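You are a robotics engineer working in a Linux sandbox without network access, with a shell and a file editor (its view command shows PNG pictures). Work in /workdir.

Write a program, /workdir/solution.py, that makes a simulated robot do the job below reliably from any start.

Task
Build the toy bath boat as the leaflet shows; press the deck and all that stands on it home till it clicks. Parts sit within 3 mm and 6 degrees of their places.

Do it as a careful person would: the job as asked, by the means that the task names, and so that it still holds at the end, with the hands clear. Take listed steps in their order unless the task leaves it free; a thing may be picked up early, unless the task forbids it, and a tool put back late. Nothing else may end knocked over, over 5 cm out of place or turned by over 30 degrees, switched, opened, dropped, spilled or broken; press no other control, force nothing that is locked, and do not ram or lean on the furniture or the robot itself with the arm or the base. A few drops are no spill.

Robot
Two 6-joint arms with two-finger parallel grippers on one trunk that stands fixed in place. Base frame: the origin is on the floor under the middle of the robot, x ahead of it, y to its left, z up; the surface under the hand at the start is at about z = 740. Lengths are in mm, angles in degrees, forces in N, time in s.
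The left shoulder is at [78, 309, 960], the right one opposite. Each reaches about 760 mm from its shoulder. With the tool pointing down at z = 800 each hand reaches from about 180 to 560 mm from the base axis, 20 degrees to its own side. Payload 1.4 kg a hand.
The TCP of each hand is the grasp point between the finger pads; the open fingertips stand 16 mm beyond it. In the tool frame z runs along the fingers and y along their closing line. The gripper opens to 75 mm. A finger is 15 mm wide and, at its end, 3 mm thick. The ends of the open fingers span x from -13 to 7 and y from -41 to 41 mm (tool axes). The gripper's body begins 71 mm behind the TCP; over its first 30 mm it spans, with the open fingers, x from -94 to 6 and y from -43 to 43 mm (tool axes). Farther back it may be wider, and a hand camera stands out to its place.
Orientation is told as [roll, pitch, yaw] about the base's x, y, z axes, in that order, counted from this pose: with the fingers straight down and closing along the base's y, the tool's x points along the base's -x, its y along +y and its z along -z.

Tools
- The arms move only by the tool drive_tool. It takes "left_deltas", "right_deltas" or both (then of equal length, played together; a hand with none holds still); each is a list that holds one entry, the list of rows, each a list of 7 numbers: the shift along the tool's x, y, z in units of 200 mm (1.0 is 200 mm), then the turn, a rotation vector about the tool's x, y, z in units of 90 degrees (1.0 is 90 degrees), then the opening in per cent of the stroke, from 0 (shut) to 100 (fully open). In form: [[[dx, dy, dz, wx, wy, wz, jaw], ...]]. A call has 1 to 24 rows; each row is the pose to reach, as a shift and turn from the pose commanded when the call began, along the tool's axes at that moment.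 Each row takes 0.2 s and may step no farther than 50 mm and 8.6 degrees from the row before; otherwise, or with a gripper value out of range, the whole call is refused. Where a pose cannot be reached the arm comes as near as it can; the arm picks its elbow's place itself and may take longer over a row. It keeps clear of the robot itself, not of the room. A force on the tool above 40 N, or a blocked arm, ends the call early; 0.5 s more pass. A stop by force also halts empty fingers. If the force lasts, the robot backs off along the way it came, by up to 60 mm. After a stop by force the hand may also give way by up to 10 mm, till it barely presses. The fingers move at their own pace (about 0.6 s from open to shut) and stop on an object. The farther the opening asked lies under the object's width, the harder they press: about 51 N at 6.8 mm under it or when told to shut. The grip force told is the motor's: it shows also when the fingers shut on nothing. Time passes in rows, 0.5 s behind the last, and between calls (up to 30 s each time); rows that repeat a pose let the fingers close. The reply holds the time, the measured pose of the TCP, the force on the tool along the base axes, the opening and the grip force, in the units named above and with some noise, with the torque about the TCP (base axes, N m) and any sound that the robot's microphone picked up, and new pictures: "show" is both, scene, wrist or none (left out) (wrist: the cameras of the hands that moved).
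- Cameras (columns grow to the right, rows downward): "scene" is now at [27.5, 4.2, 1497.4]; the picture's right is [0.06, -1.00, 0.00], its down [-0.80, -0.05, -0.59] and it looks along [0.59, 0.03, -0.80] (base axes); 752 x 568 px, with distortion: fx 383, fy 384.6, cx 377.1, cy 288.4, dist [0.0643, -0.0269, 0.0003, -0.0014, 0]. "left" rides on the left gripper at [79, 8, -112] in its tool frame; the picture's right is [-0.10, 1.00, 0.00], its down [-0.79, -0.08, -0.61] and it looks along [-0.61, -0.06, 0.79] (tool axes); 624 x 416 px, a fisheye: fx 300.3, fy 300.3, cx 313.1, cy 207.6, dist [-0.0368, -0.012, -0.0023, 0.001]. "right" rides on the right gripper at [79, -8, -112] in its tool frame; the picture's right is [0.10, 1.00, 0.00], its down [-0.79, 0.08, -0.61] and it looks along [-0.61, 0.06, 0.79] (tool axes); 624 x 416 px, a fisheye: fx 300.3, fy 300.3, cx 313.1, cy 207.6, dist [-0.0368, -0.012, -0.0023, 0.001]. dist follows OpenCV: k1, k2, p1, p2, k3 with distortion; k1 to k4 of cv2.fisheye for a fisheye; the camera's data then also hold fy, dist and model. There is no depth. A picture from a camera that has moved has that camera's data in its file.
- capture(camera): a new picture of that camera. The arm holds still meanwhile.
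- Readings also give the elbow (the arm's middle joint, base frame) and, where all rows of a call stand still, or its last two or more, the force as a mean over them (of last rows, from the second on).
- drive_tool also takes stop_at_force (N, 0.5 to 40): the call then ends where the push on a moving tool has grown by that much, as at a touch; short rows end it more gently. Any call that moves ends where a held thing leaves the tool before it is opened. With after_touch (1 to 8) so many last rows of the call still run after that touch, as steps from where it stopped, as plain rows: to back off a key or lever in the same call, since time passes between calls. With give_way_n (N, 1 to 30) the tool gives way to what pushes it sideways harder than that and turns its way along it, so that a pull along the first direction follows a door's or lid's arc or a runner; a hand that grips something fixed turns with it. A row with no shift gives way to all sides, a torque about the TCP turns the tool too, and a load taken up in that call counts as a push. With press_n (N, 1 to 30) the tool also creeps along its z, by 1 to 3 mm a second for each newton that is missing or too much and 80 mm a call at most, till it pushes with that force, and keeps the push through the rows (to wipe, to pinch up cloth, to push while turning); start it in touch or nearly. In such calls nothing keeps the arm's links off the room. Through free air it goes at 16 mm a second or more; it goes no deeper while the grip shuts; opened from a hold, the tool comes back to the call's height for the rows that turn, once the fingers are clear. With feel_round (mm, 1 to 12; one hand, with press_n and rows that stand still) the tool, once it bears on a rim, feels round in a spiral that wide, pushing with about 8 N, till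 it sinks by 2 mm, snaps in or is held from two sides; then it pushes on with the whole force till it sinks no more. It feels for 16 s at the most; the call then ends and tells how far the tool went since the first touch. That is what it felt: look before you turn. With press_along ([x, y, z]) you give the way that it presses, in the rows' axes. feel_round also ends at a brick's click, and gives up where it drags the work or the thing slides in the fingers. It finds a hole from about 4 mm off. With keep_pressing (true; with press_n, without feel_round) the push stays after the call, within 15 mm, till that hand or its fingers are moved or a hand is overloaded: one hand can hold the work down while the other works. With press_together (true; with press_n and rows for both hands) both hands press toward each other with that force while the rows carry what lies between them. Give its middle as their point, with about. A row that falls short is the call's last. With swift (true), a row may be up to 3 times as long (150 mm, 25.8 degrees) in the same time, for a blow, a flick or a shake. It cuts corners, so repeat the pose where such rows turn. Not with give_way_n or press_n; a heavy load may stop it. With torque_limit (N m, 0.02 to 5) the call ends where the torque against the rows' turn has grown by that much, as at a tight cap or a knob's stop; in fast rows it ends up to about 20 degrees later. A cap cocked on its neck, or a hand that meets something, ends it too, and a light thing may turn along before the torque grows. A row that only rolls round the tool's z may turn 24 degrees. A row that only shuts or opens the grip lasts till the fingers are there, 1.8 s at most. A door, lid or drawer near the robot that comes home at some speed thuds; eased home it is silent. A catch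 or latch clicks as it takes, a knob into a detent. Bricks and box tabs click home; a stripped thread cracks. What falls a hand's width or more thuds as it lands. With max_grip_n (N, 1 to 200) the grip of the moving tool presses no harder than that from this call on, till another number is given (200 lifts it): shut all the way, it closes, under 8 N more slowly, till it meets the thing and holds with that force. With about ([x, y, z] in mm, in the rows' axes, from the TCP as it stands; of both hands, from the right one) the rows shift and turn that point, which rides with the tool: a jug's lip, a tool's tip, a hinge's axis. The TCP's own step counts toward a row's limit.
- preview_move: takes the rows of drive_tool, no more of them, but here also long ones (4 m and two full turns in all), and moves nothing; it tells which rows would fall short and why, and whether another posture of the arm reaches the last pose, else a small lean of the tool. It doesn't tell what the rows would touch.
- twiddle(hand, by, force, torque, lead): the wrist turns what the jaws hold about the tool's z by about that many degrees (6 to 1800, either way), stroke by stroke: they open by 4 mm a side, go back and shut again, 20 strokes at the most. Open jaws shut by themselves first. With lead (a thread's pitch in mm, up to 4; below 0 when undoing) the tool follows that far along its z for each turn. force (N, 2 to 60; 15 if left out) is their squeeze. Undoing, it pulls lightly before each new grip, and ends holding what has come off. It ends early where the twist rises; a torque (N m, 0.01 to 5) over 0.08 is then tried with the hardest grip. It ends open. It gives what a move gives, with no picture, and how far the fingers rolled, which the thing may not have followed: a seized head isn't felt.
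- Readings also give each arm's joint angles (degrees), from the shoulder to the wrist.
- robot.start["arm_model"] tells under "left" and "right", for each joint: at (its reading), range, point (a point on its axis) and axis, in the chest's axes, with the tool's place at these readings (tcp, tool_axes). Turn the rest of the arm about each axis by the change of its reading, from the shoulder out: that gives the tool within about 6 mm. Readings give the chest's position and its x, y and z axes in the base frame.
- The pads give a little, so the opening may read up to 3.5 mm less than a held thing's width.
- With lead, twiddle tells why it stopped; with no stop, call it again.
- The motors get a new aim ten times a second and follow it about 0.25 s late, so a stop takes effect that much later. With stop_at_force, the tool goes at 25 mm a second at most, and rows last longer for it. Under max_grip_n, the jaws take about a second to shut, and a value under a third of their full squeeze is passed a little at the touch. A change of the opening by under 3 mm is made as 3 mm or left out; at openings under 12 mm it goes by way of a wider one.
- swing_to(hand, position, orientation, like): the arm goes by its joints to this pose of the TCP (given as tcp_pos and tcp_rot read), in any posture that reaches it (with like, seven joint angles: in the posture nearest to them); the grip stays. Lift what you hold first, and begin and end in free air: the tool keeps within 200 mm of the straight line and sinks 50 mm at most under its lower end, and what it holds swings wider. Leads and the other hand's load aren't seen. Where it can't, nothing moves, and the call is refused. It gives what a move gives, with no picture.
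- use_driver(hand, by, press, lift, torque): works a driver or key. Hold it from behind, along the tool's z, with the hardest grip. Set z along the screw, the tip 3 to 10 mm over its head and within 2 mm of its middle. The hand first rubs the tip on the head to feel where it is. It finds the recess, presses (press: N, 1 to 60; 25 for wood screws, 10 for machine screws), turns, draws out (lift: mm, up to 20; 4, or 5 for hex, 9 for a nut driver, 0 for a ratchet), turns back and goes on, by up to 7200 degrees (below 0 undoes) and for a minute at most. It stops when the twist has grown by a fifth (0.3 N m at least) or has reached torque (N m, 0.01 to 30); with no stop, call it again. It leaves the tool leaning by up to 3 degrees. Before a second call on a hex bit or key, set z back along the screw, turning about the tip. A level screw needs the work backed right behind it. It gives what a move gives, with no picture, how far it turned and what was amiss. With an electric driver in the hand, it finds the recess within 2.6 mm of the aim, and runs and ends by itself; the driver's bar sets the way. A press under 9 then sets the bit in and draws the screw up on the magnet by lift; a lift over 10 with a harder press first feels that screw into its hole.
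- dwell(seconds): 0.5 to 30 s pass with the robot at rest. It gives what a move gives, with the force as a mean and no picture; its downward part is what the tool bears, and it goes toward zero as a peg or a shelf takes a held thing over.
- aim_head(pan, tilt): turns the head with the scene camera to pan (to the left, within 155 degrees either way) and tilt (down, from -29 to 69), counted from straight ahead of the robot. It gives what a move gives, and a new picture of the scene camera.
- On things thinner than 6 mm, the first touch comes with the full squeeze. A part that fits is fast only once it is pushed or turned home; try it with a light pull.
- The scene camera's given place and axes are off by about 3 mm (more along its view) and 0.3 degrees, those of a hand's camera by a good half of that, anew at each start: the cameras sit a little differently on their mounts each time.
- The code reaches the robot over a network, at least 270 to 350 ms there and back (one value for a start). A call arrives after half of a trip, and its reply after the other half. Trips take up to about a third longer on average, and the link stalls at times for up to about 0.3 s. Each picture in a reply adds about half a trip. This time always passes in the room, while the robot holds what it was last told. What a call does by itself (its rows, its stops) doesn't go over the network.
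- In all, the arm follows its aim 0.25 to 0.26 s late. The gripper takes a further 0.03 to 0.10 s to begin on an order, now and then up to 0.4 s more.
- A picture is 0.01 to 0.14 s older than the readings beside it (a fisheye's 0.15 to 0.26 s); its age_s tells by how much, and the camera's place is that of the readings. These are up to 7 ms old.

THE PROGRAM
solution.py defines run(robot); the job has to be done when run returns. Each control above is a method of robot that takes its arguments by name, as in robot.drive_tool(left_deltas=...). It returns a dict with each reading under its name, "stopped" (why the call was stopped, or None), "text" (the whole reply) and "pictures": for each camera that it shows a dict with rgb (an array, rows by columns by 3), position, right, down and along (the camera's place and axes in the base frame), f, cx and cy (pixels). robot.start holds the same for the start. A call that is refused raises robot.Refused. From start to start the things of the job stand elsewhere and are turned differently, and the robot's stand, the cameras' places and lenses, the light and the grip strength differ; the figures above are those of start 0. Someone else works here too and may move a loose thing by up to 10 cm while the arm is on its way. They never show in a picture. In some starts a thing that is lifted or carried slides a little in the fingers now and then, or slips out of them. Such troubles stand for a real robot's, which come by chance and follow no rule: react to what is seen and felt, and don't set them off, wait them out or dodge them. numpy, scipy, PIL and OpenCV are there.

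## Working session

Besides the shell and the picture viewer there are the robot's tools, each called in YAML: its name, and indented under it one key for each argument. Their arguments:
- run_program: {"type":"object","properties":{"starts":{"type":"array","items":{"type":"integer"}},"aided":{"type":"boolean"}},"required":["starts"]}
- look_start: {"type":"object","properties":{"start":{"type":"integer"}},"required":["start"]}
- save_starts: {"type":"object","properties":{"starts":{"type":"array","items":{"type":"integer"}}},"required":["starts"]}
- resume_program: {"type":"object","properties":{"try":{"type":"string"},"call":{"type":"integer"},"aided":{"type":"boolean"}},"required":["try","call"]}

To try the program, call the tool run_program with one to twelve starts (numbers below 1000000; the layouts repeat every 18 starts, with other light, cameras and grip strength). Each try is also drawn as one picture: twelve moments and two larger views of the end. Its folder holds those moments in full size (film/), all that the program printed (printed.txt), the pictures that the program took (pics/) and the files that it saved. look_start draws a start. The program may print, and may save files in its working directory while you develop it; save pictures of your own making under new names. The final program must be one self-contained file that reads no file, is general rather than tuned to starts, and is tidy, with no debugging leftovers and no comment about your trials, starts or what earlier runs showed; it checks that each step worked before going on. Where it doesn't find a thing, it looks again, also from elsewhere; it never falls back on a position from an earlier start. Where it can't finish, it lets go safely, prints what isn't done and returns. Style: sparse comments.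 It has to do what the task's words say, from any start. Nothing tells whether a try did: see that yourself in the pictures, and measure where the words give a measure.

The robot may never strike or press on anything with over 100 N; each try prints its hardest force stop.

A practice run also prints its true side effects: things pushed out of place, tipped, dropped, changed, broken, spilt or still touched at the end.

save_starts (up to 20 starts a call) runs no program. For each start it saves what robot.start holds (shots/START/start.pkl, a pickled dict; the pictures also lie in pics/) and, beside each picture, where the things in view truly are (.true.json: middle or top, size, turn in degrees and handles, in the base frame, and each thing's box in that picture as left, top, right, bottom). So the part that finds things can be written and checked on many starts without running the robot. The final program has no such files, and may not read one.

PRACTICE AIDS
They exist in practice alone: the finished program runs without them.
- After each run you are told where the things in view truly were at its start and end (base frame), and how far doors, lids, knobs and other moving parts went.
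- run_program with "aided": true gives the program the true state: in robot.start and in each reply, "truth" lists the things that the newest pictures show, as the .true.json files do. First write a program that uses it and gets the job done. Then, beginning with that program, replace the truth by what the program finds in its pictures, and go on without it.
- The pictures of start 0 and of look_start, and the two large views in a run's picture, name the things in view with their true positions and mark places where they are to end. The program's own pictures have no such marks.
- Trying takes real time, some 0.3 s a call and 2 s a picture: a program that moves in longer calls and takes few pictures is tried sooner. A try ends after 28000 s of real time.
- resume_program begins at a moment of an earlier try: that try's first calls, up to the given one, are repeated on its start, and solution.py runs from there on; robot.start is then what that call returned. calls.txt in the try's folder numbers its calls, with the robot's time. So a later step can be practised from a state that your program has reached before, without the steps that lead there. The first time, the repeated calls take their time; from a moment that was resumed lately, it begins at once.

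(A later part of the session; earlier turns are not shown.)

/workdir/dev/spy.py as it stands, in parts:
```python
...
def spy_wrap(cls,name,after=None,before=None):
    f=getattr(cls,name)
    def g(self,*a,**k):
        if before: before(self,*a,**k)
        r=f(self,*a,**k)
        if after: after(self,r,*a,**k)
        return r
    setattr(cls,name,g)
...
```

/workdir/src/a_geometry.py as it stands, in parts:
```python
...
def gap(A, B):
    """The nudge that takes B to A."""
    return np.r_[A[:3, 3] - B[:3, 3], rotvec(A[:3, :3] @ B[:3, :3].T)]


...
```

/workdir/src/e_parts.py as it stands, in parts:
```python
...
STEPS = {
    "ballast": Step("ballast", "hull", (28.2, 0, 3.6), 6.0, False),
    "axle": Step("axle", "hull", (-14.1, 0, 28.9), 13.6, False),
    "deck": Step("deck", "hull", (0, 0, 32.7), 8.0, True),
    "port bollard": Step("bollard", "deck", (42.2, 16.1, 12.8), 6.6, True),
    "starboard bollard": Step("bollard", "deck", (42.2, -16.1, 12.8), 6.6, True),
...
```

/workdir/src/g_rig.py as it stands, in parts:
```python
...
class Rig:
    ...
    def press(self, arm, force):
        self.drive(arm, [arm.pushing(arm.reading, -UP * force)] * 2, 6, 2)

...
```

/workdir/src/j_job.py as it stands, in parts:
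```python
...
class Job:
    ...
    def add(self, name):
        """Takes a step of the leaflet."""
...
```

```bash
cd /workdir; for r in 018_start1 020_start40 022_start54 022_start58; do echo "== $r"; grep -n -B4 -A1 "PRINT.*left the tool" runs/$r/log.txt | cut -c1-200; done; cat runs/024_start200/printed.txt runs/027_start219/printed.txt runs/027_start220/printed.txt | cut -c1-120; for r in 024_start200 027_start219 027_start220; do grep -n swing runs/$r/calls.txt; done; grep -n "def seeds" -A45 src/f_find.py
```

```text
== 018_start1
139-  settle 255 miss 0.9
140-  look 258 hand deck*=0.8 ring=0.2 cabi=0.5  held [ 1.1 -0.1 -0.5  0.2 -0.1 -0.1] sd[0.3 0.2 0.5 0.3 0.2 0.2] true-est [-7.5 -0.7  0.4] tilt 0 yaw 104.0/104
141-  width 10.3
142-   !! call 260 stopped in row 7 (right hand): the held thing left the tool; the commanded pose is now the measured one ['stopped in row 7 (right hand): the held thing left the tool; the commanded 
143:PRINT Setback: the right arm stopped: stopped in row 7 (right hand): the held thing left the tool; the commanded pose is now the measured one
144-STEP deck call 264 t 449.2
== 020_start40
381-  look 727 hand hull=0.9 stac*=0.7  held [-0.6  0.  -1.  -0.1  0.  -0.3] sd[0.3 0.2 0.4 0.3 0.4 2.7] true-est [-4.6  4.6  0.2] tilt 0 yaw -101.0/-116
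382-  width 16.9
383-FIT fore stack
384-   !! call 729 stopped in row 10 (right hand): the held thing left the tool; the commanded pose is now the measured one ['heard: thud', 'stopped in row 10 (right hand): the held thing left the too
385:PRINT Setback: the right arm stopped: stopped in row 10 (right hand): the held thing left the tool; the commanded pose is now the measured one
386-STEP fore stack call 732 t 1287.6
== 022_start54
100-  look 178 hand hull=1.0 ball*=0.6 mast=0.5  held [-0.7 -0.1 -0.1  0.  -0.1 -0.1] sd[0.4 0.2 0.4 0.4 0.5 0.6] true-est [-2.3  4.1 -0. ] tilt 0 yaw -134.0/-134
101-  width 21.4
102-FIT ballast
103-   !! call 180 stopped in row 4 (right hand): the held thing left the tool; the commanded pose is now the measured one ['stopped in row 4 (right hand): the held thing left the tool; the commanded 
104:PRINT Setback: the right arm stopped: stopped in row 4 (right hand): the held thing left the tool; the commanded pose is now the measured one
105-STEP ballast call 184 t 341.6
== 022_start58
108-  look 185 hand axle*=0.7  held [ 0.3 -0.   0.2 -0.   0.1 -0.2] sd[0.2 0.2 0.4 0.2 0.3 0.3] true-est [-4.  -3.5 -0.1] tilt 0 yaw -62.0/118
109-  width 4.7
110-FIT axle
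111-   !! call 187 stopped in row 13 (left hand): the held thing left the tool; the commanded pose is now the measured one ['stopped in row 13 (left hand): the held thing left the tool; the commanded 
112:PRINT Setback: the left arm stopped: stopped in row 13 (left hand): the held thing left the tool; the commanded pose is now the measured one
113-STEP axle call 190 t 370.8
Setback: the right arm stopped: stopped in row 13 (right hand): the held thing left the tool; the commanded pose is now 
The boat is built.
Setback: the left arm stopped: stopped in row 5 (left hand): the held thing left the tool; the commanded pose is now the
The boat is built.
Setback: the left arm stopped: stopped in row 5 (left hand): the held thing left the tool; the commanded pose is now the
Setback: the left arm stopped: stopped in row 1 (left hand): the held thing left the tool; the commanded pose is now the
The boat is built.
810:810 1340.9 s swing_to
73:73 170.8 s swing_to
42:42 107.2 s swing_to
131:131 289.8 s swing_to
103:    def seeds(self):
104-        """The middles of the patches that have the part's main colour and about its size."""
105-        paint = self.shape.paints[np.argmax(self.shape.balls[:, 3] * (self.shape.paints != STEEL))]
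106-        marks = (self._sharp_spots() if paint == STEEL else self.maps[2 * paint] > 0.1) & self.table
107-        _, _, stats, centres = cv2.connectedComponentsWithStats(marks.astype(np.uint8))
108-        seeds = []
109-        for (_, _, width, height, area), centre in zip(stats[1:], centres[1:]):
110-            scale = self._scale(self.view.on_level(centre, TABLE + 10))
111-            share, span = area / scale ** 2 / self.shape.area, np.hypot(width, height) / scale / (2.4 * self.shape.radius)
112-            if 0.07 < share < 3.5 and area > 5:
113-                seeds.append((abs(np.log(share / (1.1 if paint == STEEL else 0.7))) + 1.5 * max(0.0, np.log(span)), centre))
114-        return [centre for _, centre in sorted(seeds, key=lambda seed: seed[0])[:16]]
115-
116-    def slide(self, turns, centre, cells, play):
117-        """For each way of lying, the place near a pixel where the shape covers most of its colours; the best first."""
118-        shape, view = self.shape, self.view
119-        radius = shape.radius * self._scale(view.on_level(centre, TABLE + 10))
120-        stride = max(radius / cells, 0.8)
121-        half, play = int(1.3 * radius / stride) + 1, int(play * radius / stride) + 2
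122-        rays, window = view.lens.rays(grid(centre, stride, half)), grid(centre, stride, half + play)
123-        maps = functools.lru_cache(None)(lambda k: sample(cv2.blur(self.maps[k], (int(stride) // 2 * 2 + 1,) * 2), window))
124-        results = []
125-        for R in turns:
126-            level = apply(resting(shape, R, np.zeros(2)), shape.middle)[2]
127-            template = self._render(resting(shape, R, view.on_level(centre, level)), rays)[0]
128-            total = sum(cv2.matchTemplate(maps(k), (template == k).astype(np.float32), cv2.TM_CCORR) for k in np.unique(template) if k >= 0)
129-            if np.ndim(total):
130-                v, u = np.unravel_index(total.argmax(), total.shape)
131-                results.append(Sighting(total.max(), resting(shape, R, view.on_level(centre + (np.array([u, v]) - play) * stride, level))))
132-        return sorted(results, key=lambda sighting: -sighting.score)
133-
134-    def refine(self, T, reach=0):
135-        """Fits the edges from a rough pose, and rates the result by them, by its colours and by the bare table round it."""
136-        probe = Part(self.kind, Belief())
137-        probe.shape, belief = self.shape, probe.frame.belief
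138-        probe.lay(T, 4 + reach / 2, 8)
139-        outline, prior = Outline(self.view, probe, self.known), belief.x.copy()
140-        if reach and len(outline.points) >= 4:
141-            belief.slide([(outline, outline.search(reach, 1.0)[0])], prior)
142-        outline = belief.fit([(self.view, probe)], self.known, (4, 2.5, 2) if self.view.lens.fisheye else (2, 1.5), prior)[0][0]
143-        uv, stride = self._patch(probe.T, 35)
144-        template, free = self._render(probe.T, self.view.lens.rays(uv))[0], sample(self.free, uv) > 0.9
145-        inside, distance = (template >= 0) & free, beside(template, stride)
146-        rim = (distance > 1.5) & (distance < 3.5 + stride + self._scale(probe.middle)) & free
147-        shadow = self.kind == "ballast" and any(clearance(self.shape, probe.T, other.shape, other.T, 0) < -2 for other in self.known)
148-        if inside.sum() <= 0.3 * (template >= 0).sum() or shadow:
```

```bash
cd /workdir; cat build.py; cat > dev/exp9.py <<'E'
TRIES=((0,0,35),)+TRIES
_ph=Job.push_home; _fit=Job.fit; FORCED=set()
def fit2(self,name,part,move):
    global TRIES
    TRIES=(((0,3.0,35) if name=='deck' and name not in FORCED else (0,0,35)),)+TRIES[1:]
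    return _fit(self,name,part,move)
Job.fit=fit2
def ph(self,arm,step,height,hardest):
    ok=_ph(self,arm,step,height,hardest); name=SPY['name']
    if name in('deck','port bollard') and name not in FORCED:
        FORCED.add(name)
        try: self.rig.press(arm,30); self.rig.press(arm,48)
        except Setback as e: log('FORCED STOP',name,ok,e)
        self.rig.press(arm,1.0)
    return ok
Job.push_home=ph
spy_wrap(Rig,'regain',lambda rig,r,arm:SPY.get('adrift') and log('REGAINED',arm.adrift,gap(arm.aim,arm.reading)[:3]),lambda rig,arm:(SPY.update(adrift=arm.adrift),arm.adrift and log('ADRIFT',gap(arm.aim,arm.reading)[:3])))
_add=Job.add
def add2(self,name):
    if list(STEPS).index(name)<=4: _add(self,name)
Job.add=add2
E
python build.py spy exp9
```

```text
import glob,sys
s=''.join(open(f).read() for f in sorted(glob.glob('/workdir/src/[a-z]_*.py')))
for a in sys.argv[1:]: s+='\n\n'+(open(f'/workdir/dev/{a}.py').read() if '=' not in a else a)
open('/workdir/solution.py','w').write(s); compile(s,'s','exec'); print(len(s.split('\n')),'lines')
2233 lines
```

run_program:
  starts: [214,221,222]
  aided: true

```text
start 214: the program ran to its end; ended at 1609 s after 1095 calls; force stops 0; side effects: none; picture: runs/031_start214/film.png
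truly, at the start (base frame, mm): red boat hull middle [325.0, -160.0, 760.0], turned -173.0 degrees; steel ballast block middle [575.0, 248.0, 749.0], turned 6.0 degrees; green paddle axle middle [404.0, 377.0, 765.0], turned 19.0 degrees; orange life ring middle [290.0, 177.0, 744.0], turned -161.0 degrees; orange life ring middle [405.0, 257.0, 744.0], turned 144.0 degrees; beige boat deck middle [483.0, 34.0, 757.0], turned -157.0 degrees; black bollard middle [303.0, 282.0, 748.0], turned 63.0 degrees; black bollard middle [346.0, 186.0, 748.0], turned 95.0 degrees; white cabin middle [303.0, 42.0, 758.0], turned -108.0 degrees; blue wheelhouse middle [631.0, -240.0, 753.0], turned -80.0 degrees; red roof middle [608.0, -103.0, 749.0], turned -98.0 degrees; green beacon middle [500.0, -91.0, 749.0], turned 76.0 degrees; white mast middle [550.0, -190.0, 795.0], turned -90.0 degrees; blue pennant middle [440.0, -296.0, 744.0], turned 56.0 degrees; yellow smokestack middle [211.0, -264.0, 749.0], turned -40.0 degrees; yellow smokestack middle [297.0, -69.0, 749.0], turned -136.0 degrees
truly, at the end (base frame, mm): red boat hull middle [479.0, 189.0, 760.0], turned -123.0 degrees; green paddle axle middle [486.0, 201.0, 769.0], turned -123.0 degrees; orange life ring middle [290.0, 177.0, 744.0], turned -161.0 degrees; orange life ring middle [405.0, 257.0, 744.0], turned 144.0 degrees; beige boat deck middle [479.0, 189.0, 790.0], turned -123.0 degrees; black bollard middle [385.0, -9.0, 748.0], turned 121.0 degrees; black bollard middle [470.0, 145.0, 794.0], turned -129.0 degrees; white cabin middle [307.0, -403.0, 758.0], turned 165.0 degrees; blue wheelhouse middle [631.0, -240.0, 753.0], turned -80.0 degrees; red roof middle [608.0, -103.0, 749.0], turned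 -98.0 degrees; green beacon middle [500.0, -91.0, 749.0], turned 76.0 degrees; white mast middle [550.0, -190.0, 795.0], turned -90.0 degrees; blue pennant middle [440.0, -296.0, 744.0], turned 56.0 degrees; yellow smokestack middle [211.0, -264.0, 749.0], turned -40.0 degrees; yellow smokestack middle [463.0, -404.0, 749.0], turned 180.0 degrees
Setback: the hull is not where it was
Setback: the left arm stopped: out of reach
Setback: the bollard is not where it was
Setback: the port bollard does not go home
Setback: the port bollard does not go home
Setback: the bollard is not where it seemed
Setback: the port bollard does not go home
Not fitted: port bollard, starboard bollard, lower ring, upper ring, cabin, aft stack, fore stack, wheelhouse, roof, beacon, mast, pennant

start 221: the program ran to its end; ended at 728 s after 469 calls; force stops 1, the hardest at 43 N; side effects: none; picture: runs/031_start221/film.png
truly, at the start (base frame, mm): red boat hull middle [675.0, -60.0, 760.0], turned -48.0 degrees; steel ballast block middle [509.0, -48.0, 749.0], turned -10.0 degrees; green paddle axle middle [378.0, 288.0, 765.0], turned 15.0 degrees; orange life ring middle [525.0, 152.0, 744.0], turned -10.0 degrees; orange life ring middle [554.0, 225.0, 744.0], turned 102.0 degrees; beige boat deck middle [412.0, -9.0, 757.0], turned -93.0 degrees; black bollard middle [468.0, 159.0, 748.0], turned -146.0 degrees; black bollard middle [563.0, 67.0, 748.0], turned 133.0 degrees; white cabin middle [426.0, -235.0, 758.0], turned -151.0 degrees; blue wheelhouse middle [445.0, -397.0, 753.0], turned -69.0 degrees; red roof middle [496.0, -110.0, 749.0], turned -68.0 degrees; green beacon middle [534.0, -253.0, 749.0], turned 53.0 degrees; white mast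 middle [688.0, -269.0, 795.0], turned -101.0 degrees; blue pennant middle [528.0, -434.0, 744.0], turned -10.0 degrees; yellow smokestack middle [613.0, -195.0, 749.0], turned -40.0 degrees; yellow smokestack middle [523.0, -338.0, 749.0], turned 86.0 degrees
truly, at the end (base frame, mm): red boat hull middle [322.0, 4.0, 760.0], turned 180.0 degrees; green paddle axle middle [336.0, 3.0, 769.0], turned 0.0 degrees; orange life ring middle [525.0, 152.0, 744.0], turned -10.0 degrees; orange life ring middle [554.0, 225.0, 744.0], turned 102.0 degrees; beige boat deck middle [322.0, 4.0, 790.0], turned 179.0 degrees; black bollard middle [281.0, -11.0, 794.0], turned -32.0 degrees; black bollard middle [281.0, 21.0, 794.0], turned -45.0 degrees; white cabin middle [426.0, -235.0, 758.0], turned -151.0 degrees; blue wheelhouse middle [445.0, -397.0, 753.0], turned -69.0 degrees; red roof middle [496.0, -110.0, 749.0], turned -68.0 degrees; green beacon middle [534.0, -253.0, 749.0], turned 53.0 degrees; white mast middle [688.0, -269.0, 795.0], turned -101.0 degrees; blue pennant middle [528.0, -434.0, 744.0], turned -10.0 degrees; yellow smokestack middle [613.0, -195.0, 749.0], turned -40.0 degrees; yellow smokestack middle [523.0, -338.0, 749.0], turned 86.0 degrees
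Not fitted: lower ring, upper ring, cabin, aft stack, fore stack, wheelhouse, roof, beacon, mast, pennant

start 222: the program ran to its end; ended at 2868 s after 2091 calls; force stops 1, the hardest at 42 N; side effects: none; picture: runs/031_start222/film.png
truly, at the start (base frame, mm): red boat hull middle [314.0, -145.0, 760.0], turned 87.0 degrees; steel ballast block middle [563.0, 158.0, 749.0], turned -163.0 degrees; green paddle axle middle [609.0, 321.0, 765.0], turned 77.0 degrees; orange life ring middle [458.0, 78.0, 744.0], turned -24.0 degrees; orange life ring middle [657.0, -8.0, 744.0], turned -71.0 degrees; beige boat deck middle [564.0, -57.0, 757.0], turned -104.0 degrees; black bollard middle [323.0, 321.0, 748.0], turned 122.0 degrees; black bollard middle [430.0, -29.0, 748.0], turned 21.0 degrees; white cabin middle [301.0, -375.0, 758.0], turned -93.0 degrees; blue wheelhouse middle [658.0, -133.0, 753.0], turned 73.0 degrees; red roof middle [381.0, -41.0, 749.0], turned 4.0 degrees; green beacon middle [275.0, -292.0, 749.0], turned 157.0 degrees; white mast middle [621.0, -234.0, 795.0], turned -81.0 degrees; blue pennant middle [499.0, -334.0, 744.0], turned 160.0 degrees; yellow smokestack middle [393.0, -271.0, 749.0], turned 45.0 degrees; yellow smokestack middle [628.0, -400.0, 749.0], turned 21.0 degrees
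truly, at the end (base frame, mm): red boat hull middle [320.0, -17.0, 760.0], turned 178.0 degrees; green paddle axle middle [334.0, -16.0, 769.0], turned 178.0 degrees; orange life ring middle [458.0, 78.0, 744.0], turned -24.0 degrees; orange life ring middle [657.0, -8.0, 744.0], turned -71.0 degrees; beige boat deck middle [320.0, -17.0, 790.0], turned 178.0 degrees; black bollard middle [467.0, 237.0, 748.0], turned 100.0 degrees; black bollard middle [278.0, -31.0, 794.0], turned 115.0 degrees; white cabin middle [301.0, -375.0, 758.0], turned -93.0 degrees; blue wheelhouse middle [658.0, -133.0, 753.0], turned 73.0 degrees; red roof middle [349.0, 157.0, 749.0], turned -30.0 degrees; green beacon middle [275.0, -292.0, 749.0], turned 157.0 degrees; white mast middle [621.0, -234.0, 795.0], turned -81.0 degrees; blue pennant middle [499.0, -334.0, 744.0], turned 160.0 degrees; yellow smokestack middle [393.0, -271.0, 749.0], turned 45.0 degrees; yellow smokestack middle [628.0, -400.0, 749.0], turned 21.0 degrees
Setback: the deck is not where it was
Setback: the hull is not where it was
Setback: the hull is not where it was
Setback: the hull is not where it was
Setback: the starboard bollard does not come to stand within reach
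Setback: the starboard bollard does not come to stand within reach
Setback: the starboard bollard does not come to stand within reach
Setback: the starboard bollard does not come to stand within reach
Setback: the starboard bollard does not come to stand within reach
Setback: the starboard bollard does not come to stand within reach
Not fitted: starboard bollard, lower ring, upper ring, cabin, aft stack, fore stack, wheelhouse, roof, beacon, mast, pennant
```

```bash
cd /workdir; cp dev/sol_027.py solution.py; for r in 214 222 221; do echo "=========== $r"; awk '/^FIT deck/{f=1} f' runs/031_start$r/log.txt | grep -v "rivals\|settle" | cut -c1-190 | head -${N:-75}; done | head -170
```

```text
=========== 214
FIT deck
  look 313 hand hull=0.8 deck*=1.0  held [-0.6  0.   0.8 -0.  -0.1  0.1] sd[0.3 0.1 0.2 0.3 0.2 0.1] true-est [-4.2 -7.5 -1.1] tilt 0 yaw 179.0/179
  look 315 hand hull=0.9 deck*=1.0  held [-0.5 -0.   0.8  0.1 -0.1  0.1] sd[0.2 0.1 0.2 0.3 0.2 0.1] true-est [-3.9 -7.4 -1.1] tilt 1 yaw 179.0/179
  look 319 hand deck*=1.0  held [-0.6 -0.   0.8  0.1 -0.1  0.1] sd[0.2 0.1 0.1 0.2 0.1 0.1] true-est [-3.2 -6.6 -0.8] tilt 0 yaw 179.0/179
  lower 333 left 1.4 F[ 1.4 -2.5  6.2] lead[  3.1   6.1 -17.1] at[ 0.4  6.2 13.   0.9 -0.2 -0.1]
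  look 334 hand hull=0.7 axle=0.3 deck*=1.0 stac=0.5  held [-0.6 -0.   0.8  0.1 -0.1  0.1] sd[0.2 0.1 0.1 0.2 0.1 0.1] true-est [-4.4 -7.3  0.6] tilt 1 yaw 179.0/179
  lower 346 left 14.1 F[ 0.7 -2.3  6.3] lead[  3.    9.5 -18. ] at[-0.5  5.7 12.5  0.9  0.2  0. ]
  press 347 1.0 F[ 1.  -1.6  0.2] lead[ 0.4  1.7 -4. ] at[ 0.3  6.6 13.9  1.3  0.1  0. ]
  press 348 30 F[-3.7  3.6 26.4] lead[-14.4  41.  -70.2] at[ 0.5 12.   7.4  2.6 -0.4 -0.1]
   !! call 349 stopped in row 8 (left hand): the arm was blocked; the commanded pose is now the measured one ['stops so far: 1', 'stopped in row 8 (left hand): the arm was blocked; the comma
FORCED STOP deck False the left arm stopped: stopped in row 8 (left hand): the arm was blocked; the commanded pose is now the measured one
   !! call 350 None ['stops so far: 1']
  press 350 1.0 F[-3.8  2.3  6.8] lead[-5.7  0.   0.6] at[ 1.6 11.8  9.   3.1 -0.7 -0. ]
   !! call 351 None ['stops so far: 1']
ADRIFT [-1.1 -4.2 17.3]
REGAINED False [ 0.1 -2.2  4.9]
   !! call 353 None ['stops so far: 1']
MOVED hull call 354 to [324. -16. 760.] from [325.  -7. 760.]
MOVED axle call 354 to [339. -16. 769.] from [340.  -8. 772.]
  look 354 hand hull=0.1 ball=0.2 axle=0.2 deck*=0.9  held [-0.7 -0.   0.8  0.1 -0.1  0.1] sd[0.2 0.1 0.1 0.2 0.1 0.1] true-est [-3.4 -6.7 -1.5] tilt 1 yaw 179.0/179
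PRINT Setback: the hull is not where it was
   !! call 355 None ['stops so far: 1']
   !! call 356 None ['stops so far: 1']
  look 357 hand deck*=0.9  held [-0.7 -0.   0.8  0.1 -0.1  0.1] sd[0.2 0.1 0.1 0.2 0.1 0.1] true-est [-1.5 -9.8 -0.3] tilt 1 yaw -91.0/-91
   !! call 358 None ['stops so far: 1']
   !! call 359 None ['stops so far: 1']
   !! call 360 None ['stops so far: 1']
   !! call 361 None ['stops so far: 1']
   !! call 362 None ['stops so far: 1']
   !! call 363 None ['stops so far: 1']
   !! call 364 None ['stops so far: 1']
   !! call 365 None ['stops so far: 1']
   !! call 366 None ['stops so far: 1']
  lower 366 left 1.5 F[-3.6 -0.3  3.3] lead[ -1.1  -0.4 -10.3] at[-136.9 -400.9  -34.5    0.8   -0.1   89.3]
   !! call 367 None ['stops so far: 1']
   !! call 368 None ['stops so far: 1']
  look 369 hand  
   !! call 370 None ['stops so far: 1']
STEP deck call 370 t 625.9
  look 371 scene hull=0.6 
INSPECT deck call 371 [469.5 398.9 756.8]
   !! call 372 None ['stops so far: 1']
  look 373 hand  
  found 373 deck [469.3 399.5 756.8] up [0. 0. 1.] support 0.97  true-est [-2.3 -9.5  0.2] tilt 0 yaw -91.0/-91
PICK deck call 373 t=630.7 left at[469.3 399.5 756.8] z-axis[ 0. -0. -1.] q[-21.  49.  84.  47.  90.  68.] hold(-12, 0, 18.8) pad(0.4, 0.0, 10.5) open 40.4 -> [329.2   0.6 772.7] up[ 0. -0. 
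   !! call 374 None ['stops so far: 1']
  look 375 hand  
   !! call 376 None ['stops so far: 1']
   !! call 377 None ['stops so far: 1']
  look 378 hand  
   !! call 379 None ['stops so far: 1']
   !! call 380 None ['stops so far: 1']
   !! call 381 None ['stops so far: 1']
   !! call 382 None ['stops so far: 1']
   !! call 383 None ['stops so far: 1']
   !! call 384 None ['stops so far: 1']
   !! call 385 None ['stops so far: 1']
  look 386 hand deck*=1.0  held [-0.5 -0.   0.5 -0.  -0.1  0. ] sd[0.3 0.1 0.2 0.4 0.3 0.1] true-est [ -1.9 -10.2   0.2] tilt 0 yaw -91.0/-91
   !! call 387 None ['stops so far: 1']
  width 27.0
FIT deck
   !! call 388 None ['stops so far: 1']
   !! call 389 None ['stops so far: 1']
  look 390 hand hull=0.2 ball=0.4 axle=0.3 deck*=1.0  held [-0.5  0.   0.6 -0.1 -0.1 -0. ] sd[0.3 0.1 0.2 0.3 0.2 0.1] true-est [-4.6 -7.9 -1.1] tilt 0 yaw 179.0/179
   !! call 391 None ['stops so far: 1']
  look 392 hand hull=0.7 deck*=1.0  held [-0.5 -0.   0.5 -0.  -0.1  0. ] sd[0.2 0.1 0.2 0.3 0.2 0.1] true-est [-4.2 -7.9 -1. ] tilt 0 yaw 179.0/179
   !! call 393 None ['stops so far: 1']
   !! call 394 None ['stops so far: 1']
   !! call 395 None ['stops so far: 1']
  look 396 hand deck*=0.9  held [-0.5 -0.   0.5 -0.  -0.1  0. ] sd[0.2 0.1 0.1 0.2 0.2 0.1] true-est [-4.2 -7.4 -0.8] tilt 0 yaw 176.0/176
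   !! call 397 None ['stops so far: 1']
   !! call 398 None ['stops so far: 1']
   !! call 399 None ['stops so far: 1']
   !! call 400 None ['stops so far: 1']
   !! call 401 None ['stops so far: 1']
=========== 222
FIT deck
  look 351 hand hull=0.8 deck*=0.9  held [ 0.   0.1  0.6 -0.2  0.2 -0. ] sd[0.3 0.1 0.2 0.3 0.2 0.1] true-est [-1.4 -2.5 -1.6] tilt 0 yaw -180.0/-180
  look 353 hand hull=0.9 deck*=0.9 mast=0.5  held [ 0.   0.1  0.6 -0.1  0.2 -0. ] sd[0.2 0.1 0.2 0.3 0.2 0.1] true-est [-0.5 -3.7 -1.5] tilt 1 yaw -180.0/-180
  look 359 hand deck*=0.9 mast=0.4  held [ 0.   0.1  0.6 -0.1  0.3 -0. ] sd[0.2 0.1 0.2 0.2 0.2 0.1] true-est [-1.5 -2.6 -1.1] tilt 0 yaw 180.0/-180
  lower 370 left 1.8 F[ 4.8 -3.7  4. ] lead[ -6.9  10.  -13.1] at[-0.2  5.9 13.2  0.8  0.4 -0.1]
  look 371 hand hull=0.8 axle=0.2 deck*=0.9 cabi=0.0 mast=0.4  held [-0.   0.1  0.5 -0.1  0.3 -0. ] sd[0.2 0.1 0.1 0.2 0.1 0.1] true-est [-0.7 -3.  -0.2] tilt 1 yaw -180.0/-180
  lower 383 left 14.0 F[-0.8  2.4  6.3] lead[ -6.1  11.6 -18.5] at[-0.6  6.5 12.5  1.4  0.1 -0. ]
  press 384 1.0 F[ 5.2 -4.6  2.2] lead[-0.8  2.3 -4.8] at[-0.8  7.4 14.3  1.8  0.3 -0.1]
  press 385 30 F[-0.5  0.3 25.6] lead[-23.5  56.8 -67.7] at[ 3.7 10.3  5.   2.3 -0.6  0. ]
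   !! call 386 stopped in row 9 (left hand): the arm was blocked; the commanded pose is now the measured one ['stops so far: 1', 'stopped in row 9 (left hand): the arm was blocked; the comma
FORCED STOP deck False the left arm stopped: stopped in row 9 (left hand): the arm was blocked; the commanded pose is now the measured one
   !! call 387 None ['stops so far: 1']
  press 387 1.0 F[-0.5  1.   5.7] lead[-1.   2.  -2.5] at[ 4.5 18.7 12.   4.8 -0.9 -0.2]
   !! call 388 None ['stops so far: 1']
ADRIFT [ 3.3 -7.5 20.6]
REGAINED False [ 1.  -1.   5.2]
   !! call 390 None ['stops so far: 1']
MOVED hull call 391 to [324. -14. 760.] from [326.  -3. 760.]
MOVED ballast call 391 to [296. -13. 753.] from [299.  -3. 753.]
MOVED axle call 391 to [338. -13. 769.] from [340.  -4. 772.]
  look 391 hand hull=0.0 ball=0.1 axle=0.1 deck*=0.8  held [ 0.   0.1  0.5 -0.2  0.3 -0. ] sd[0.2 0.1 0.1 0.2 0.1 0.1] true-est [-1.4 -1.9 -0.9] tilt 0 yaw 180.0/180
PRINT Setback: the hull is not where it was
   !! call 392 None ['stops so far: 1']
   !! call 393 None ['stops so far: 1']
  look 394 hand deck*=1.0  held [ 0.   0.1  0.5 -0.2  0.3 -0. ] sd[0.2 0.1 0.1 0.2 0.1 0.1] true-est [-2.  -6.1 -0.9] tilt 0 yaw -135.0/-135
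   !! call 395 None ['stops so far: 1']
   !! call 396 None ['stops so far: 1']
   !! call 397 None ['stops so far: 1']
   !! call 398 None ['stops so far: 1']
   !! call 399 None ['stops so far: 1']
   !! call 400 None ['stops so far: 1']
   !! call 401 None ['stops so far: 1']
   !! call 402 None ['stops so far: 1']
  lower 402 left 1.2 F[ 0.1 -0.7  4.6] lead[-2.6  1.  -9.4] at[-143.3 -279.9  -34.8    0.4   -0.1   44.7]
   !! call 403 None ['stops so far: 1']
   !! call 404 None ['stops so far: 1']
  look 405 hand  
   !! call 406 None ['stops so far: 1']
STEP deck call 406 t 631.5
  look 407 scene hull=0.6 
INSPECT deck call 407 [469.1 281.6 756.9]
   !! call 408 None ['stops so far: 1']
  look 409 hand hull=0.0 axle=0.1 
  found 409 deck [469.  281.9 756.9] up [-0.  0.  1.] support 0.96  true-est [-2.  -4.9  0.1] tilt 0 yaw -135.0/-135
PICK deck call 409 t=637.0 left at[469.  281.9 756.9] z-axis[ 0. -0. -1.] q[-3. 51. 80. 49. 90. 42.] hold(-12, 0, 18.8) pad(0.4, 0.0, 10.5) open 40.4 -> [328.9  -0.5 772.5] up[-0. -0.  1.] q
   !! call 410 None ['stops so far: 1']
  look 411 hand  
   !! call 412 None ['stops so far: 1']
   !! call 413 None ['stops so far: 1']
  look 414 hand  
   !! call 415 None ['stops so far: 1']
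   !! call 416 None ['stops so far: 1']
   !! call 417 None ['stops so far: 1']
   !! call 418 None ['stops so far: 1']
   !! call 419 None ['stops so far: 1']
   !! call 420 None ['stops so far: 1']
  look 421 hand deck*=1.0  held [-0.4  0.1  0.9 -0.1  0.3 -0. ] sd[0.3 0.1 0.2 0.4 0.3 0.1] true-est [-1.9 -5.8 -0.1] tilt 0 yaw -135.0/-135
   !! call 422 None ['stops so far: 1']
  width 27.0
FIT deck
   !! call 423 None ['stops so far: 1']
   !! call 424 None ['stops so far: 1']
  look 425 hand hull=0.0 ball=0.2 axle=0.1 deck*=0.9  held [-0.3  0.1  0.9 -0.2  0.2 -0.1] sd[0.3 0.1 0.2 0.3 0.2 0.1] true-est [-1.2 -2.2 -1.4] tilt 0 yaw -180.0/-180
PRINT Setback: the hull is not where it was
   !! call 426 None ['stops so far: 1']
   !! call 427 None ['stops so far: 1']
  look 428 hand deck*=1.0  held [-0.3  0.1  1.  -0.2  0.2 -0.1] sd[0.2 0.1 0.2 0.3 0.2 0.1] true-est [-2.  -6.4  0. ] tilt 1 yaw -135.0/-135
   !! call 429 None ['stops so far: 1']
   !! call 430 None ['stops so far: 1']
   !! call 431 None ['stops so far: 1']
   !! call 432 None ['stops so far: 1']
   !! call 433 None ['stops so far: 1']
   !! call 434 None ['stops so far: 1']
   !! call 435 None ['stops so far: 1']
   !! call 436 None ['stops so far: 1']
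=========== 221
FIT deck
  look 282 hand hull=0.9 deck*=0.9 whee=0.4 mast=0.1  held [-1.  -0.   0.9 -0.1 -0.1 -0.2] sd[0.3 0.1 0.2 0.3 0.2 0.1] true-est [-3.3  2.9 -1.5] tilt 1 yaw -180.0/180
  look 284 hand hull=0.7 deck*=0.9  held [-1.  -0.1  0.9 -0.  -0.1 -0.2] sd[0.2 0.1 0.2 0.3 0.2 0.1] true-est [-4.   1.4 -1.3] tilt 1 yaw 180.0/180
  look 289 hand deck*=0.9  held [-0.9 -0.1  0.9 -0.  -0.1 -0.1] sd[0.2 0.1 0.2 0.2 0.2 0.1] true-est [-4.4  2.  -0.3] tilt 0 yaw -180.0/-180
  lower 302 left 3.2 F[-0.4  0.3  2.9] lead[-0.6 -1.5 -9.2] at[-0.6  2.6 14.7 -0.2  0.3 -0.1]
  look 303 hand deck*=0.9  held [-0.9 -0.1  0.9  0.  -0.1 -0.1] sd[0.2 0.1 0.2 0.2 0.1 0.1] true-est [-3.4  2.5 -0.2] tilt 1 yaw 180.0/180
  look 306 hand hull=0.9 axle=0.4 deck*=1.0 whee=0.5 mast=0.2  held [-0.9 -0.1  0.9 -0.  -0.1 -0.1] sd[0.2 0.1 0.1 0.2 0.1 0.1] true-est [-4.   3.2 -1.6] tilt 0 yaw 180.0/180
  look 308 hand hull=0.8 deck*=1.0  held [-0.9 -0.1  0.9  0.  -0.1 -0.1] sd[0.2 0.1 0.1 0.2 0.1 0.1] true-est [-3.2  2.3 -1.7] tilt 1 yaw 180.0/180
  look 312 hand deck*=1.0  held [-0.9 -0.1  0.9  0.  -0.1 -0.1] sd[0.2 0.1 0.1 0.2 0.1 0.1] true-est [-3.7  3.  -0.6] tilt 1 yaw -180.0/-180
  lower 321 left -1.3 F[ 0.  -1.3  0. ] lead[ 0.6 -2.1 -2.3] at[-0.2  0.2 10.2 -0.   0.  -0. ]
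  look 322 hand deck*=1.0  held [-0.9 -0.1  0.9  0.  -0.1 -0.1] sd[0.2 0.1 0.1 0.2 0.1 0.1] true-est [-4.   2.3 -0.7] tilt 1 yaw 180.0/180
  lower 335 left 2.8 F[0.6 1.2 7.5] lead[ -0.   -1.  -12.4] at[-0.7  0.8  1.3  0.1 -0.2 -0.2]
  press 336 6 F[1.5 1.1 6.2] lead[ -0.9  -5.6 -15.4] at[-0.8  1.2  1.2  0.2 -0.1 -0.1]
  press 337 12 F[-4.9 -3.5 11.5] lead[ -2.  -11.9 -29.6] at[-0.6  1.6  0.2  0.5 -0.1 -0. ]
  press 338 18 F[ 0.7  1.  17.4] lead[ -3.6 -18.9 -44.9] at[-0.4  1.1 -0.4  0.7 -0.   0.1]
   !! call 339 None ['heard: snap']
  press 339 24 F[-1.8 -2.  22.7] lead[ -5.9 -25.6 -58.3] at[-0.5  0.6 -2.2  0.9 -0.   0.2]
```

```bash
cd /workdir; awk '/^FIT port/{f=1} f' runs/031_start214/log.txt | grep -v "rivals\|settle\|None \['stops so far[^']*'\]$" | cut -c1-210 | head -60
```

```text
FIT port bollard
  look 440 hand hull=0.7 axle=0.3 boll*=0.9  held [ 0.5  0.   0.5 -0.   0.2  0. ] sd[0.3 0.2 0.4 0.4 0.6 2.8] true-est [-3.1 -6.9 -1.2] tilt 1 yaw 168.0/72
  look 444 hand hull=0.6 boll*=0.8  held [ 0.5  0.   0.5 -0.   0.2  0. ] sd[0.3 0.2 0.4 0.4 0.6 2.8] true-est [-3.1 -6.4 -1.4] tilt 1 yaw 168.0/72
  lower 456 left 3.3 F[ 0.6 -1.6  4.7] lead[ -0.6   1.4 -10.5] at[ 0.5 -0.2  1.8  0.1  0.2 -0. ]
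  press 457 6 F[-2.   0.4  4.7] lead[ -2.1   6.7 -14. ] at[-0.  -0.6  1.4 -0.1  0.2 -0. ]
   !! call 458 None ['heard: snap', 'stops so far: 1']
  press 458 12 F[ 1.9 -2.  12.4] lead[ -3.2  13.8 -26.7] at[ 0.  -1.1 -0.5 -0.2  0.3 -0. ]
  press 459 1.0 F[ 0.8 -0.9  0.8] lead[ 0.1  1.8 -3.7] at[ 0.3 -0.3  0.8 -0.   0.3 -0. ]
  press 460 30 F[-1.4  0.7 26.7] lead[ -9.1  36.5 -64. ] at[ 2.5 -3.2 -3.8 -0.7  0.  -0. ]
   !! call 461 None ["left hand out of reach, approached as far as the arm can: row 3 (row 3: the arm would meet the robot's body; short by 8.0 mm and 1.0 degrees)", 'stops so far: 1']
FORCED STOP port bollard True the left arm stopped: out of reach
   !! call 462 None ["left hand out of reach, approached as far as the arm can: row 2 (row 2: the arm would meet the robot's body; short by 3.0 mm and 0.0 degrees)", 'stops so far: 1']
PRINT Setback: the left arm stopped: out of reach
ADRIFT [-1.7  3.1 18.8]
REGAINED False [ 4.1 -3.7 12.2]
MOVED hull call 466 to [474. 196. 760.] from [325. -13. 760.]
MOVED ballast call 466 to [459. 173. 753.] from [297. -11. 753.]
MOVED axle call 466 to [482. 208. 769.] from [339. -13. 769.]
MOVED deck call 466 to [474. 196. 790.] from [325. -13. 790.]
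  look 466 hand boll*=0.9  held [ 0.6  0.   0.3 -0.   0.3  0. ] sd[0.3 0.1 0.4 0.4 0.5 2.8] true-est [-3.7 -8.  -0.6] tilt 1 yaw -133.0/131
  lower 471 left 46.3 F[-1.3  3.7 22.5] lead[  3.3   0.4 -53.4] at[-172.8 -189.1   -1.1    0.2   -0.4   59.7]
  look 474 hand boll=0.0 
STEP port bollard call 475 t 793.1
  look 476 scene hull=0.0 axle=0.0 deck=0.0 boll=0.0 
  found 476 hull [480.5 203.1 760. ] up [ 0. -0.  1.] support 0.91  true-est [-5.5 -8.1 -0. ] tilt 0 yaw -124.0/-124
INSPECT bollard call 476 [306.2 289.7 748. ]
  look 478 hand hull=0.8 
  found 478 bollard [306.3 289.5 748.1] up [0. 0. 1.] support 0.98  true-est [-3.3 -7.5 -0.1] tilt 0 yaw 63.0/-11
PICK bollard call 478 t=800.5 left at[306.3 289.5 748.1] z-axis[ 0.  0. -1.] q[  2.  26. 130.  24.  90.   6.] hold(0, 0, 13) pad(0.0, 0.0, 5.5) open 27.0 -> [470.2 159.5 785.7] up[ 0. -0.  1.] q[13. 47. 79. 54.
  look 480 hand hull=0.9 mast=0.5 
  look 482 hand hull=1.0 mast=0.5 
  look 487 hand hull=1.0 boll*=0.9  held [ 1.   0.  -0.2 -0.   0.1 -0.2] sd[0.3 0.2 0.4 0.4 0.6 2.8] true-est [-2.9 -8.4 -0.4] tilt 0 yaw 62.0/-11
  width 13.8
FIT port bollard
  look 491 hand hull=0.9 boll*=0.6  held [ 1.1 -0.  -0.2 -0.   0.2 -0.2] sd[0.3 0.2 0.4 0.4 0.6 2.8] true-est [-3.9 -8.  -0.4] tilt 1 yaw 115.0/41
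  look 497 hand hull=0.8 boll*=0.4  held [ 1.1 -0.  -0.2  0.   0.2 -0.2] sd[0.3 0.2 0.4 0.4 0.6 2.8] true-est [-3.8 -8.4  0.5] tilt 1 yaw 115.0/41
  lower 507 left 17.9 F[ 2.6 -0.2  7.7] lead[-10.1   4.7 -19.5] at[-0.1  1.5 16.6  0.8  0.6  0. ]
  press 508 1.0 F[-1.3  0.8 -0.5] lead[-1.2  0.7 -3.8] at[-0.3  1.4 17.6  0.8  0.4  0.1]
  look 511 hand hull=0.9 boll*=0.4  held [ 1.1 -0.  -0.2  0.   0.2 -0.2] sd[0.3 0.2 0.4 0.4 0.6 2.8] true-est [-3.5 -8.5  0.1] tilt 1 yaw 115.0/41
  look 517 hand hull=0.9 boll*=0.5  held [ 1.1 -0.  -0.2  0.   0.2 -0.2] sd[0.3 0.1 0.4 0.4 0.6 2.8] true-est [-4.  -8.6  0.5] tilt 1 yaw 115.0/41
  lower 527 left 18.1 F[ 2.5 -1.   7.6] lead[-10.2   6.8 -19.6] at[-0.3  1.5 16.8  0.9  0.1 -0. ]
  press 528 1.0 F[-0.2 -0.4  1.3] lead[-1.5  1.3 -3.7] at[-0.2  1.9 17.6  1.1 -0.   0.1]
  look 531 hand hull=0.9 boll*=0.4  held [ 1.1 -0.  -0.2  0.   0.2 -0.2] sd[0.3 0.1 0.4 0.4 0.6 2.8] true-est [-4.  -8.5 -1. ] tilt 0 yaw 114.0/41
  look 537 hand hull=0.8 boll*=0.4  held [ 1.1 -0.  -0.2  0.   0.2 -0.2] sd[0.3 0.1 0.4 0.4 0.6 2.8] true-est [-4.2 -7.6  0.4] tilt 1 yaw 114.0/41
  lower 547 left 17.7 F[ 0.8 -0.7  7.2] lead[ -7.8   4.1 -19.3] at[-0.   1.  16.4  0.5  0.   0.2]
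  press 548 1.0 F[-6.4  1.7  0.4] lead[-1.3  0.6 -3.7] at[-0.4  0.8 17.2  0.5  0.   0.3]
  look 551 hand hull=0.9 boll*=0.5  held [ 6.  -0.   4.6  0.   7.2 -0.2] sd[1.1 0.2 2.  0.5 4.5 2.8] true-est [-1.7 -5.3  4. ] tilt 0 yaw 114.0/41
  look 556 hand hull=0.8 boll*=0.1  held [ 6.  -0.   4.6  0.   7.2 -0.3] sd[1.1 0.2 2.  0.5 4.5 2.8] true-est [-2.1 -5.5  5.7] tilt 7 yaw 114.0/41
PRINT Setback: the bollard is not where it was
  look 559 hand boll*=1.0  held [ 2.2  0.  -1.5 -0.1  2.7 -0.2] sd[0.8 0.2 1.7 0.6 3.6 2.8] true-est [-4.3 -6.2 -0.9] tilt 7 yaw 114.0/41
  lower 566 left 3.1 F[ 3.2 -1.4  3.3] lead[-3.9  3.9 -9.9] at[176.1  23.8 -44.8   0.5  -0.3  -0.3]
  look 569 hand hull=1.0 
STEP port bollard call 571 t 923.2
  look 572 scene hull=0.9 
INSPECT bollard call 572 [392.1  -0.7 748. ]
  look 575 hand hull=1.0 
  found 575 bollard [392.1  -1.1 748. ] up [-0.  0.  1.] support 0.98  true-est [-5.1 -6.9 -0. ] tilt 0 yaw 113.0/41
PICK bollard call 575 t=932.8 left at[392.1  -1.1 748. ] z-axis[-0. -0. -1.] q[ 48.  51.  82.  46.  90. -91.] hold(0, 0, 13) pad(0.0, 0.0, 5.5) open 27.0 -> [469.5 158.9 786.1] up[-0.  0.  1.] q[14. 47. 80. 53.
  look 577 hand hull=1.0 
  look 580 hand hull=1.0 
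```

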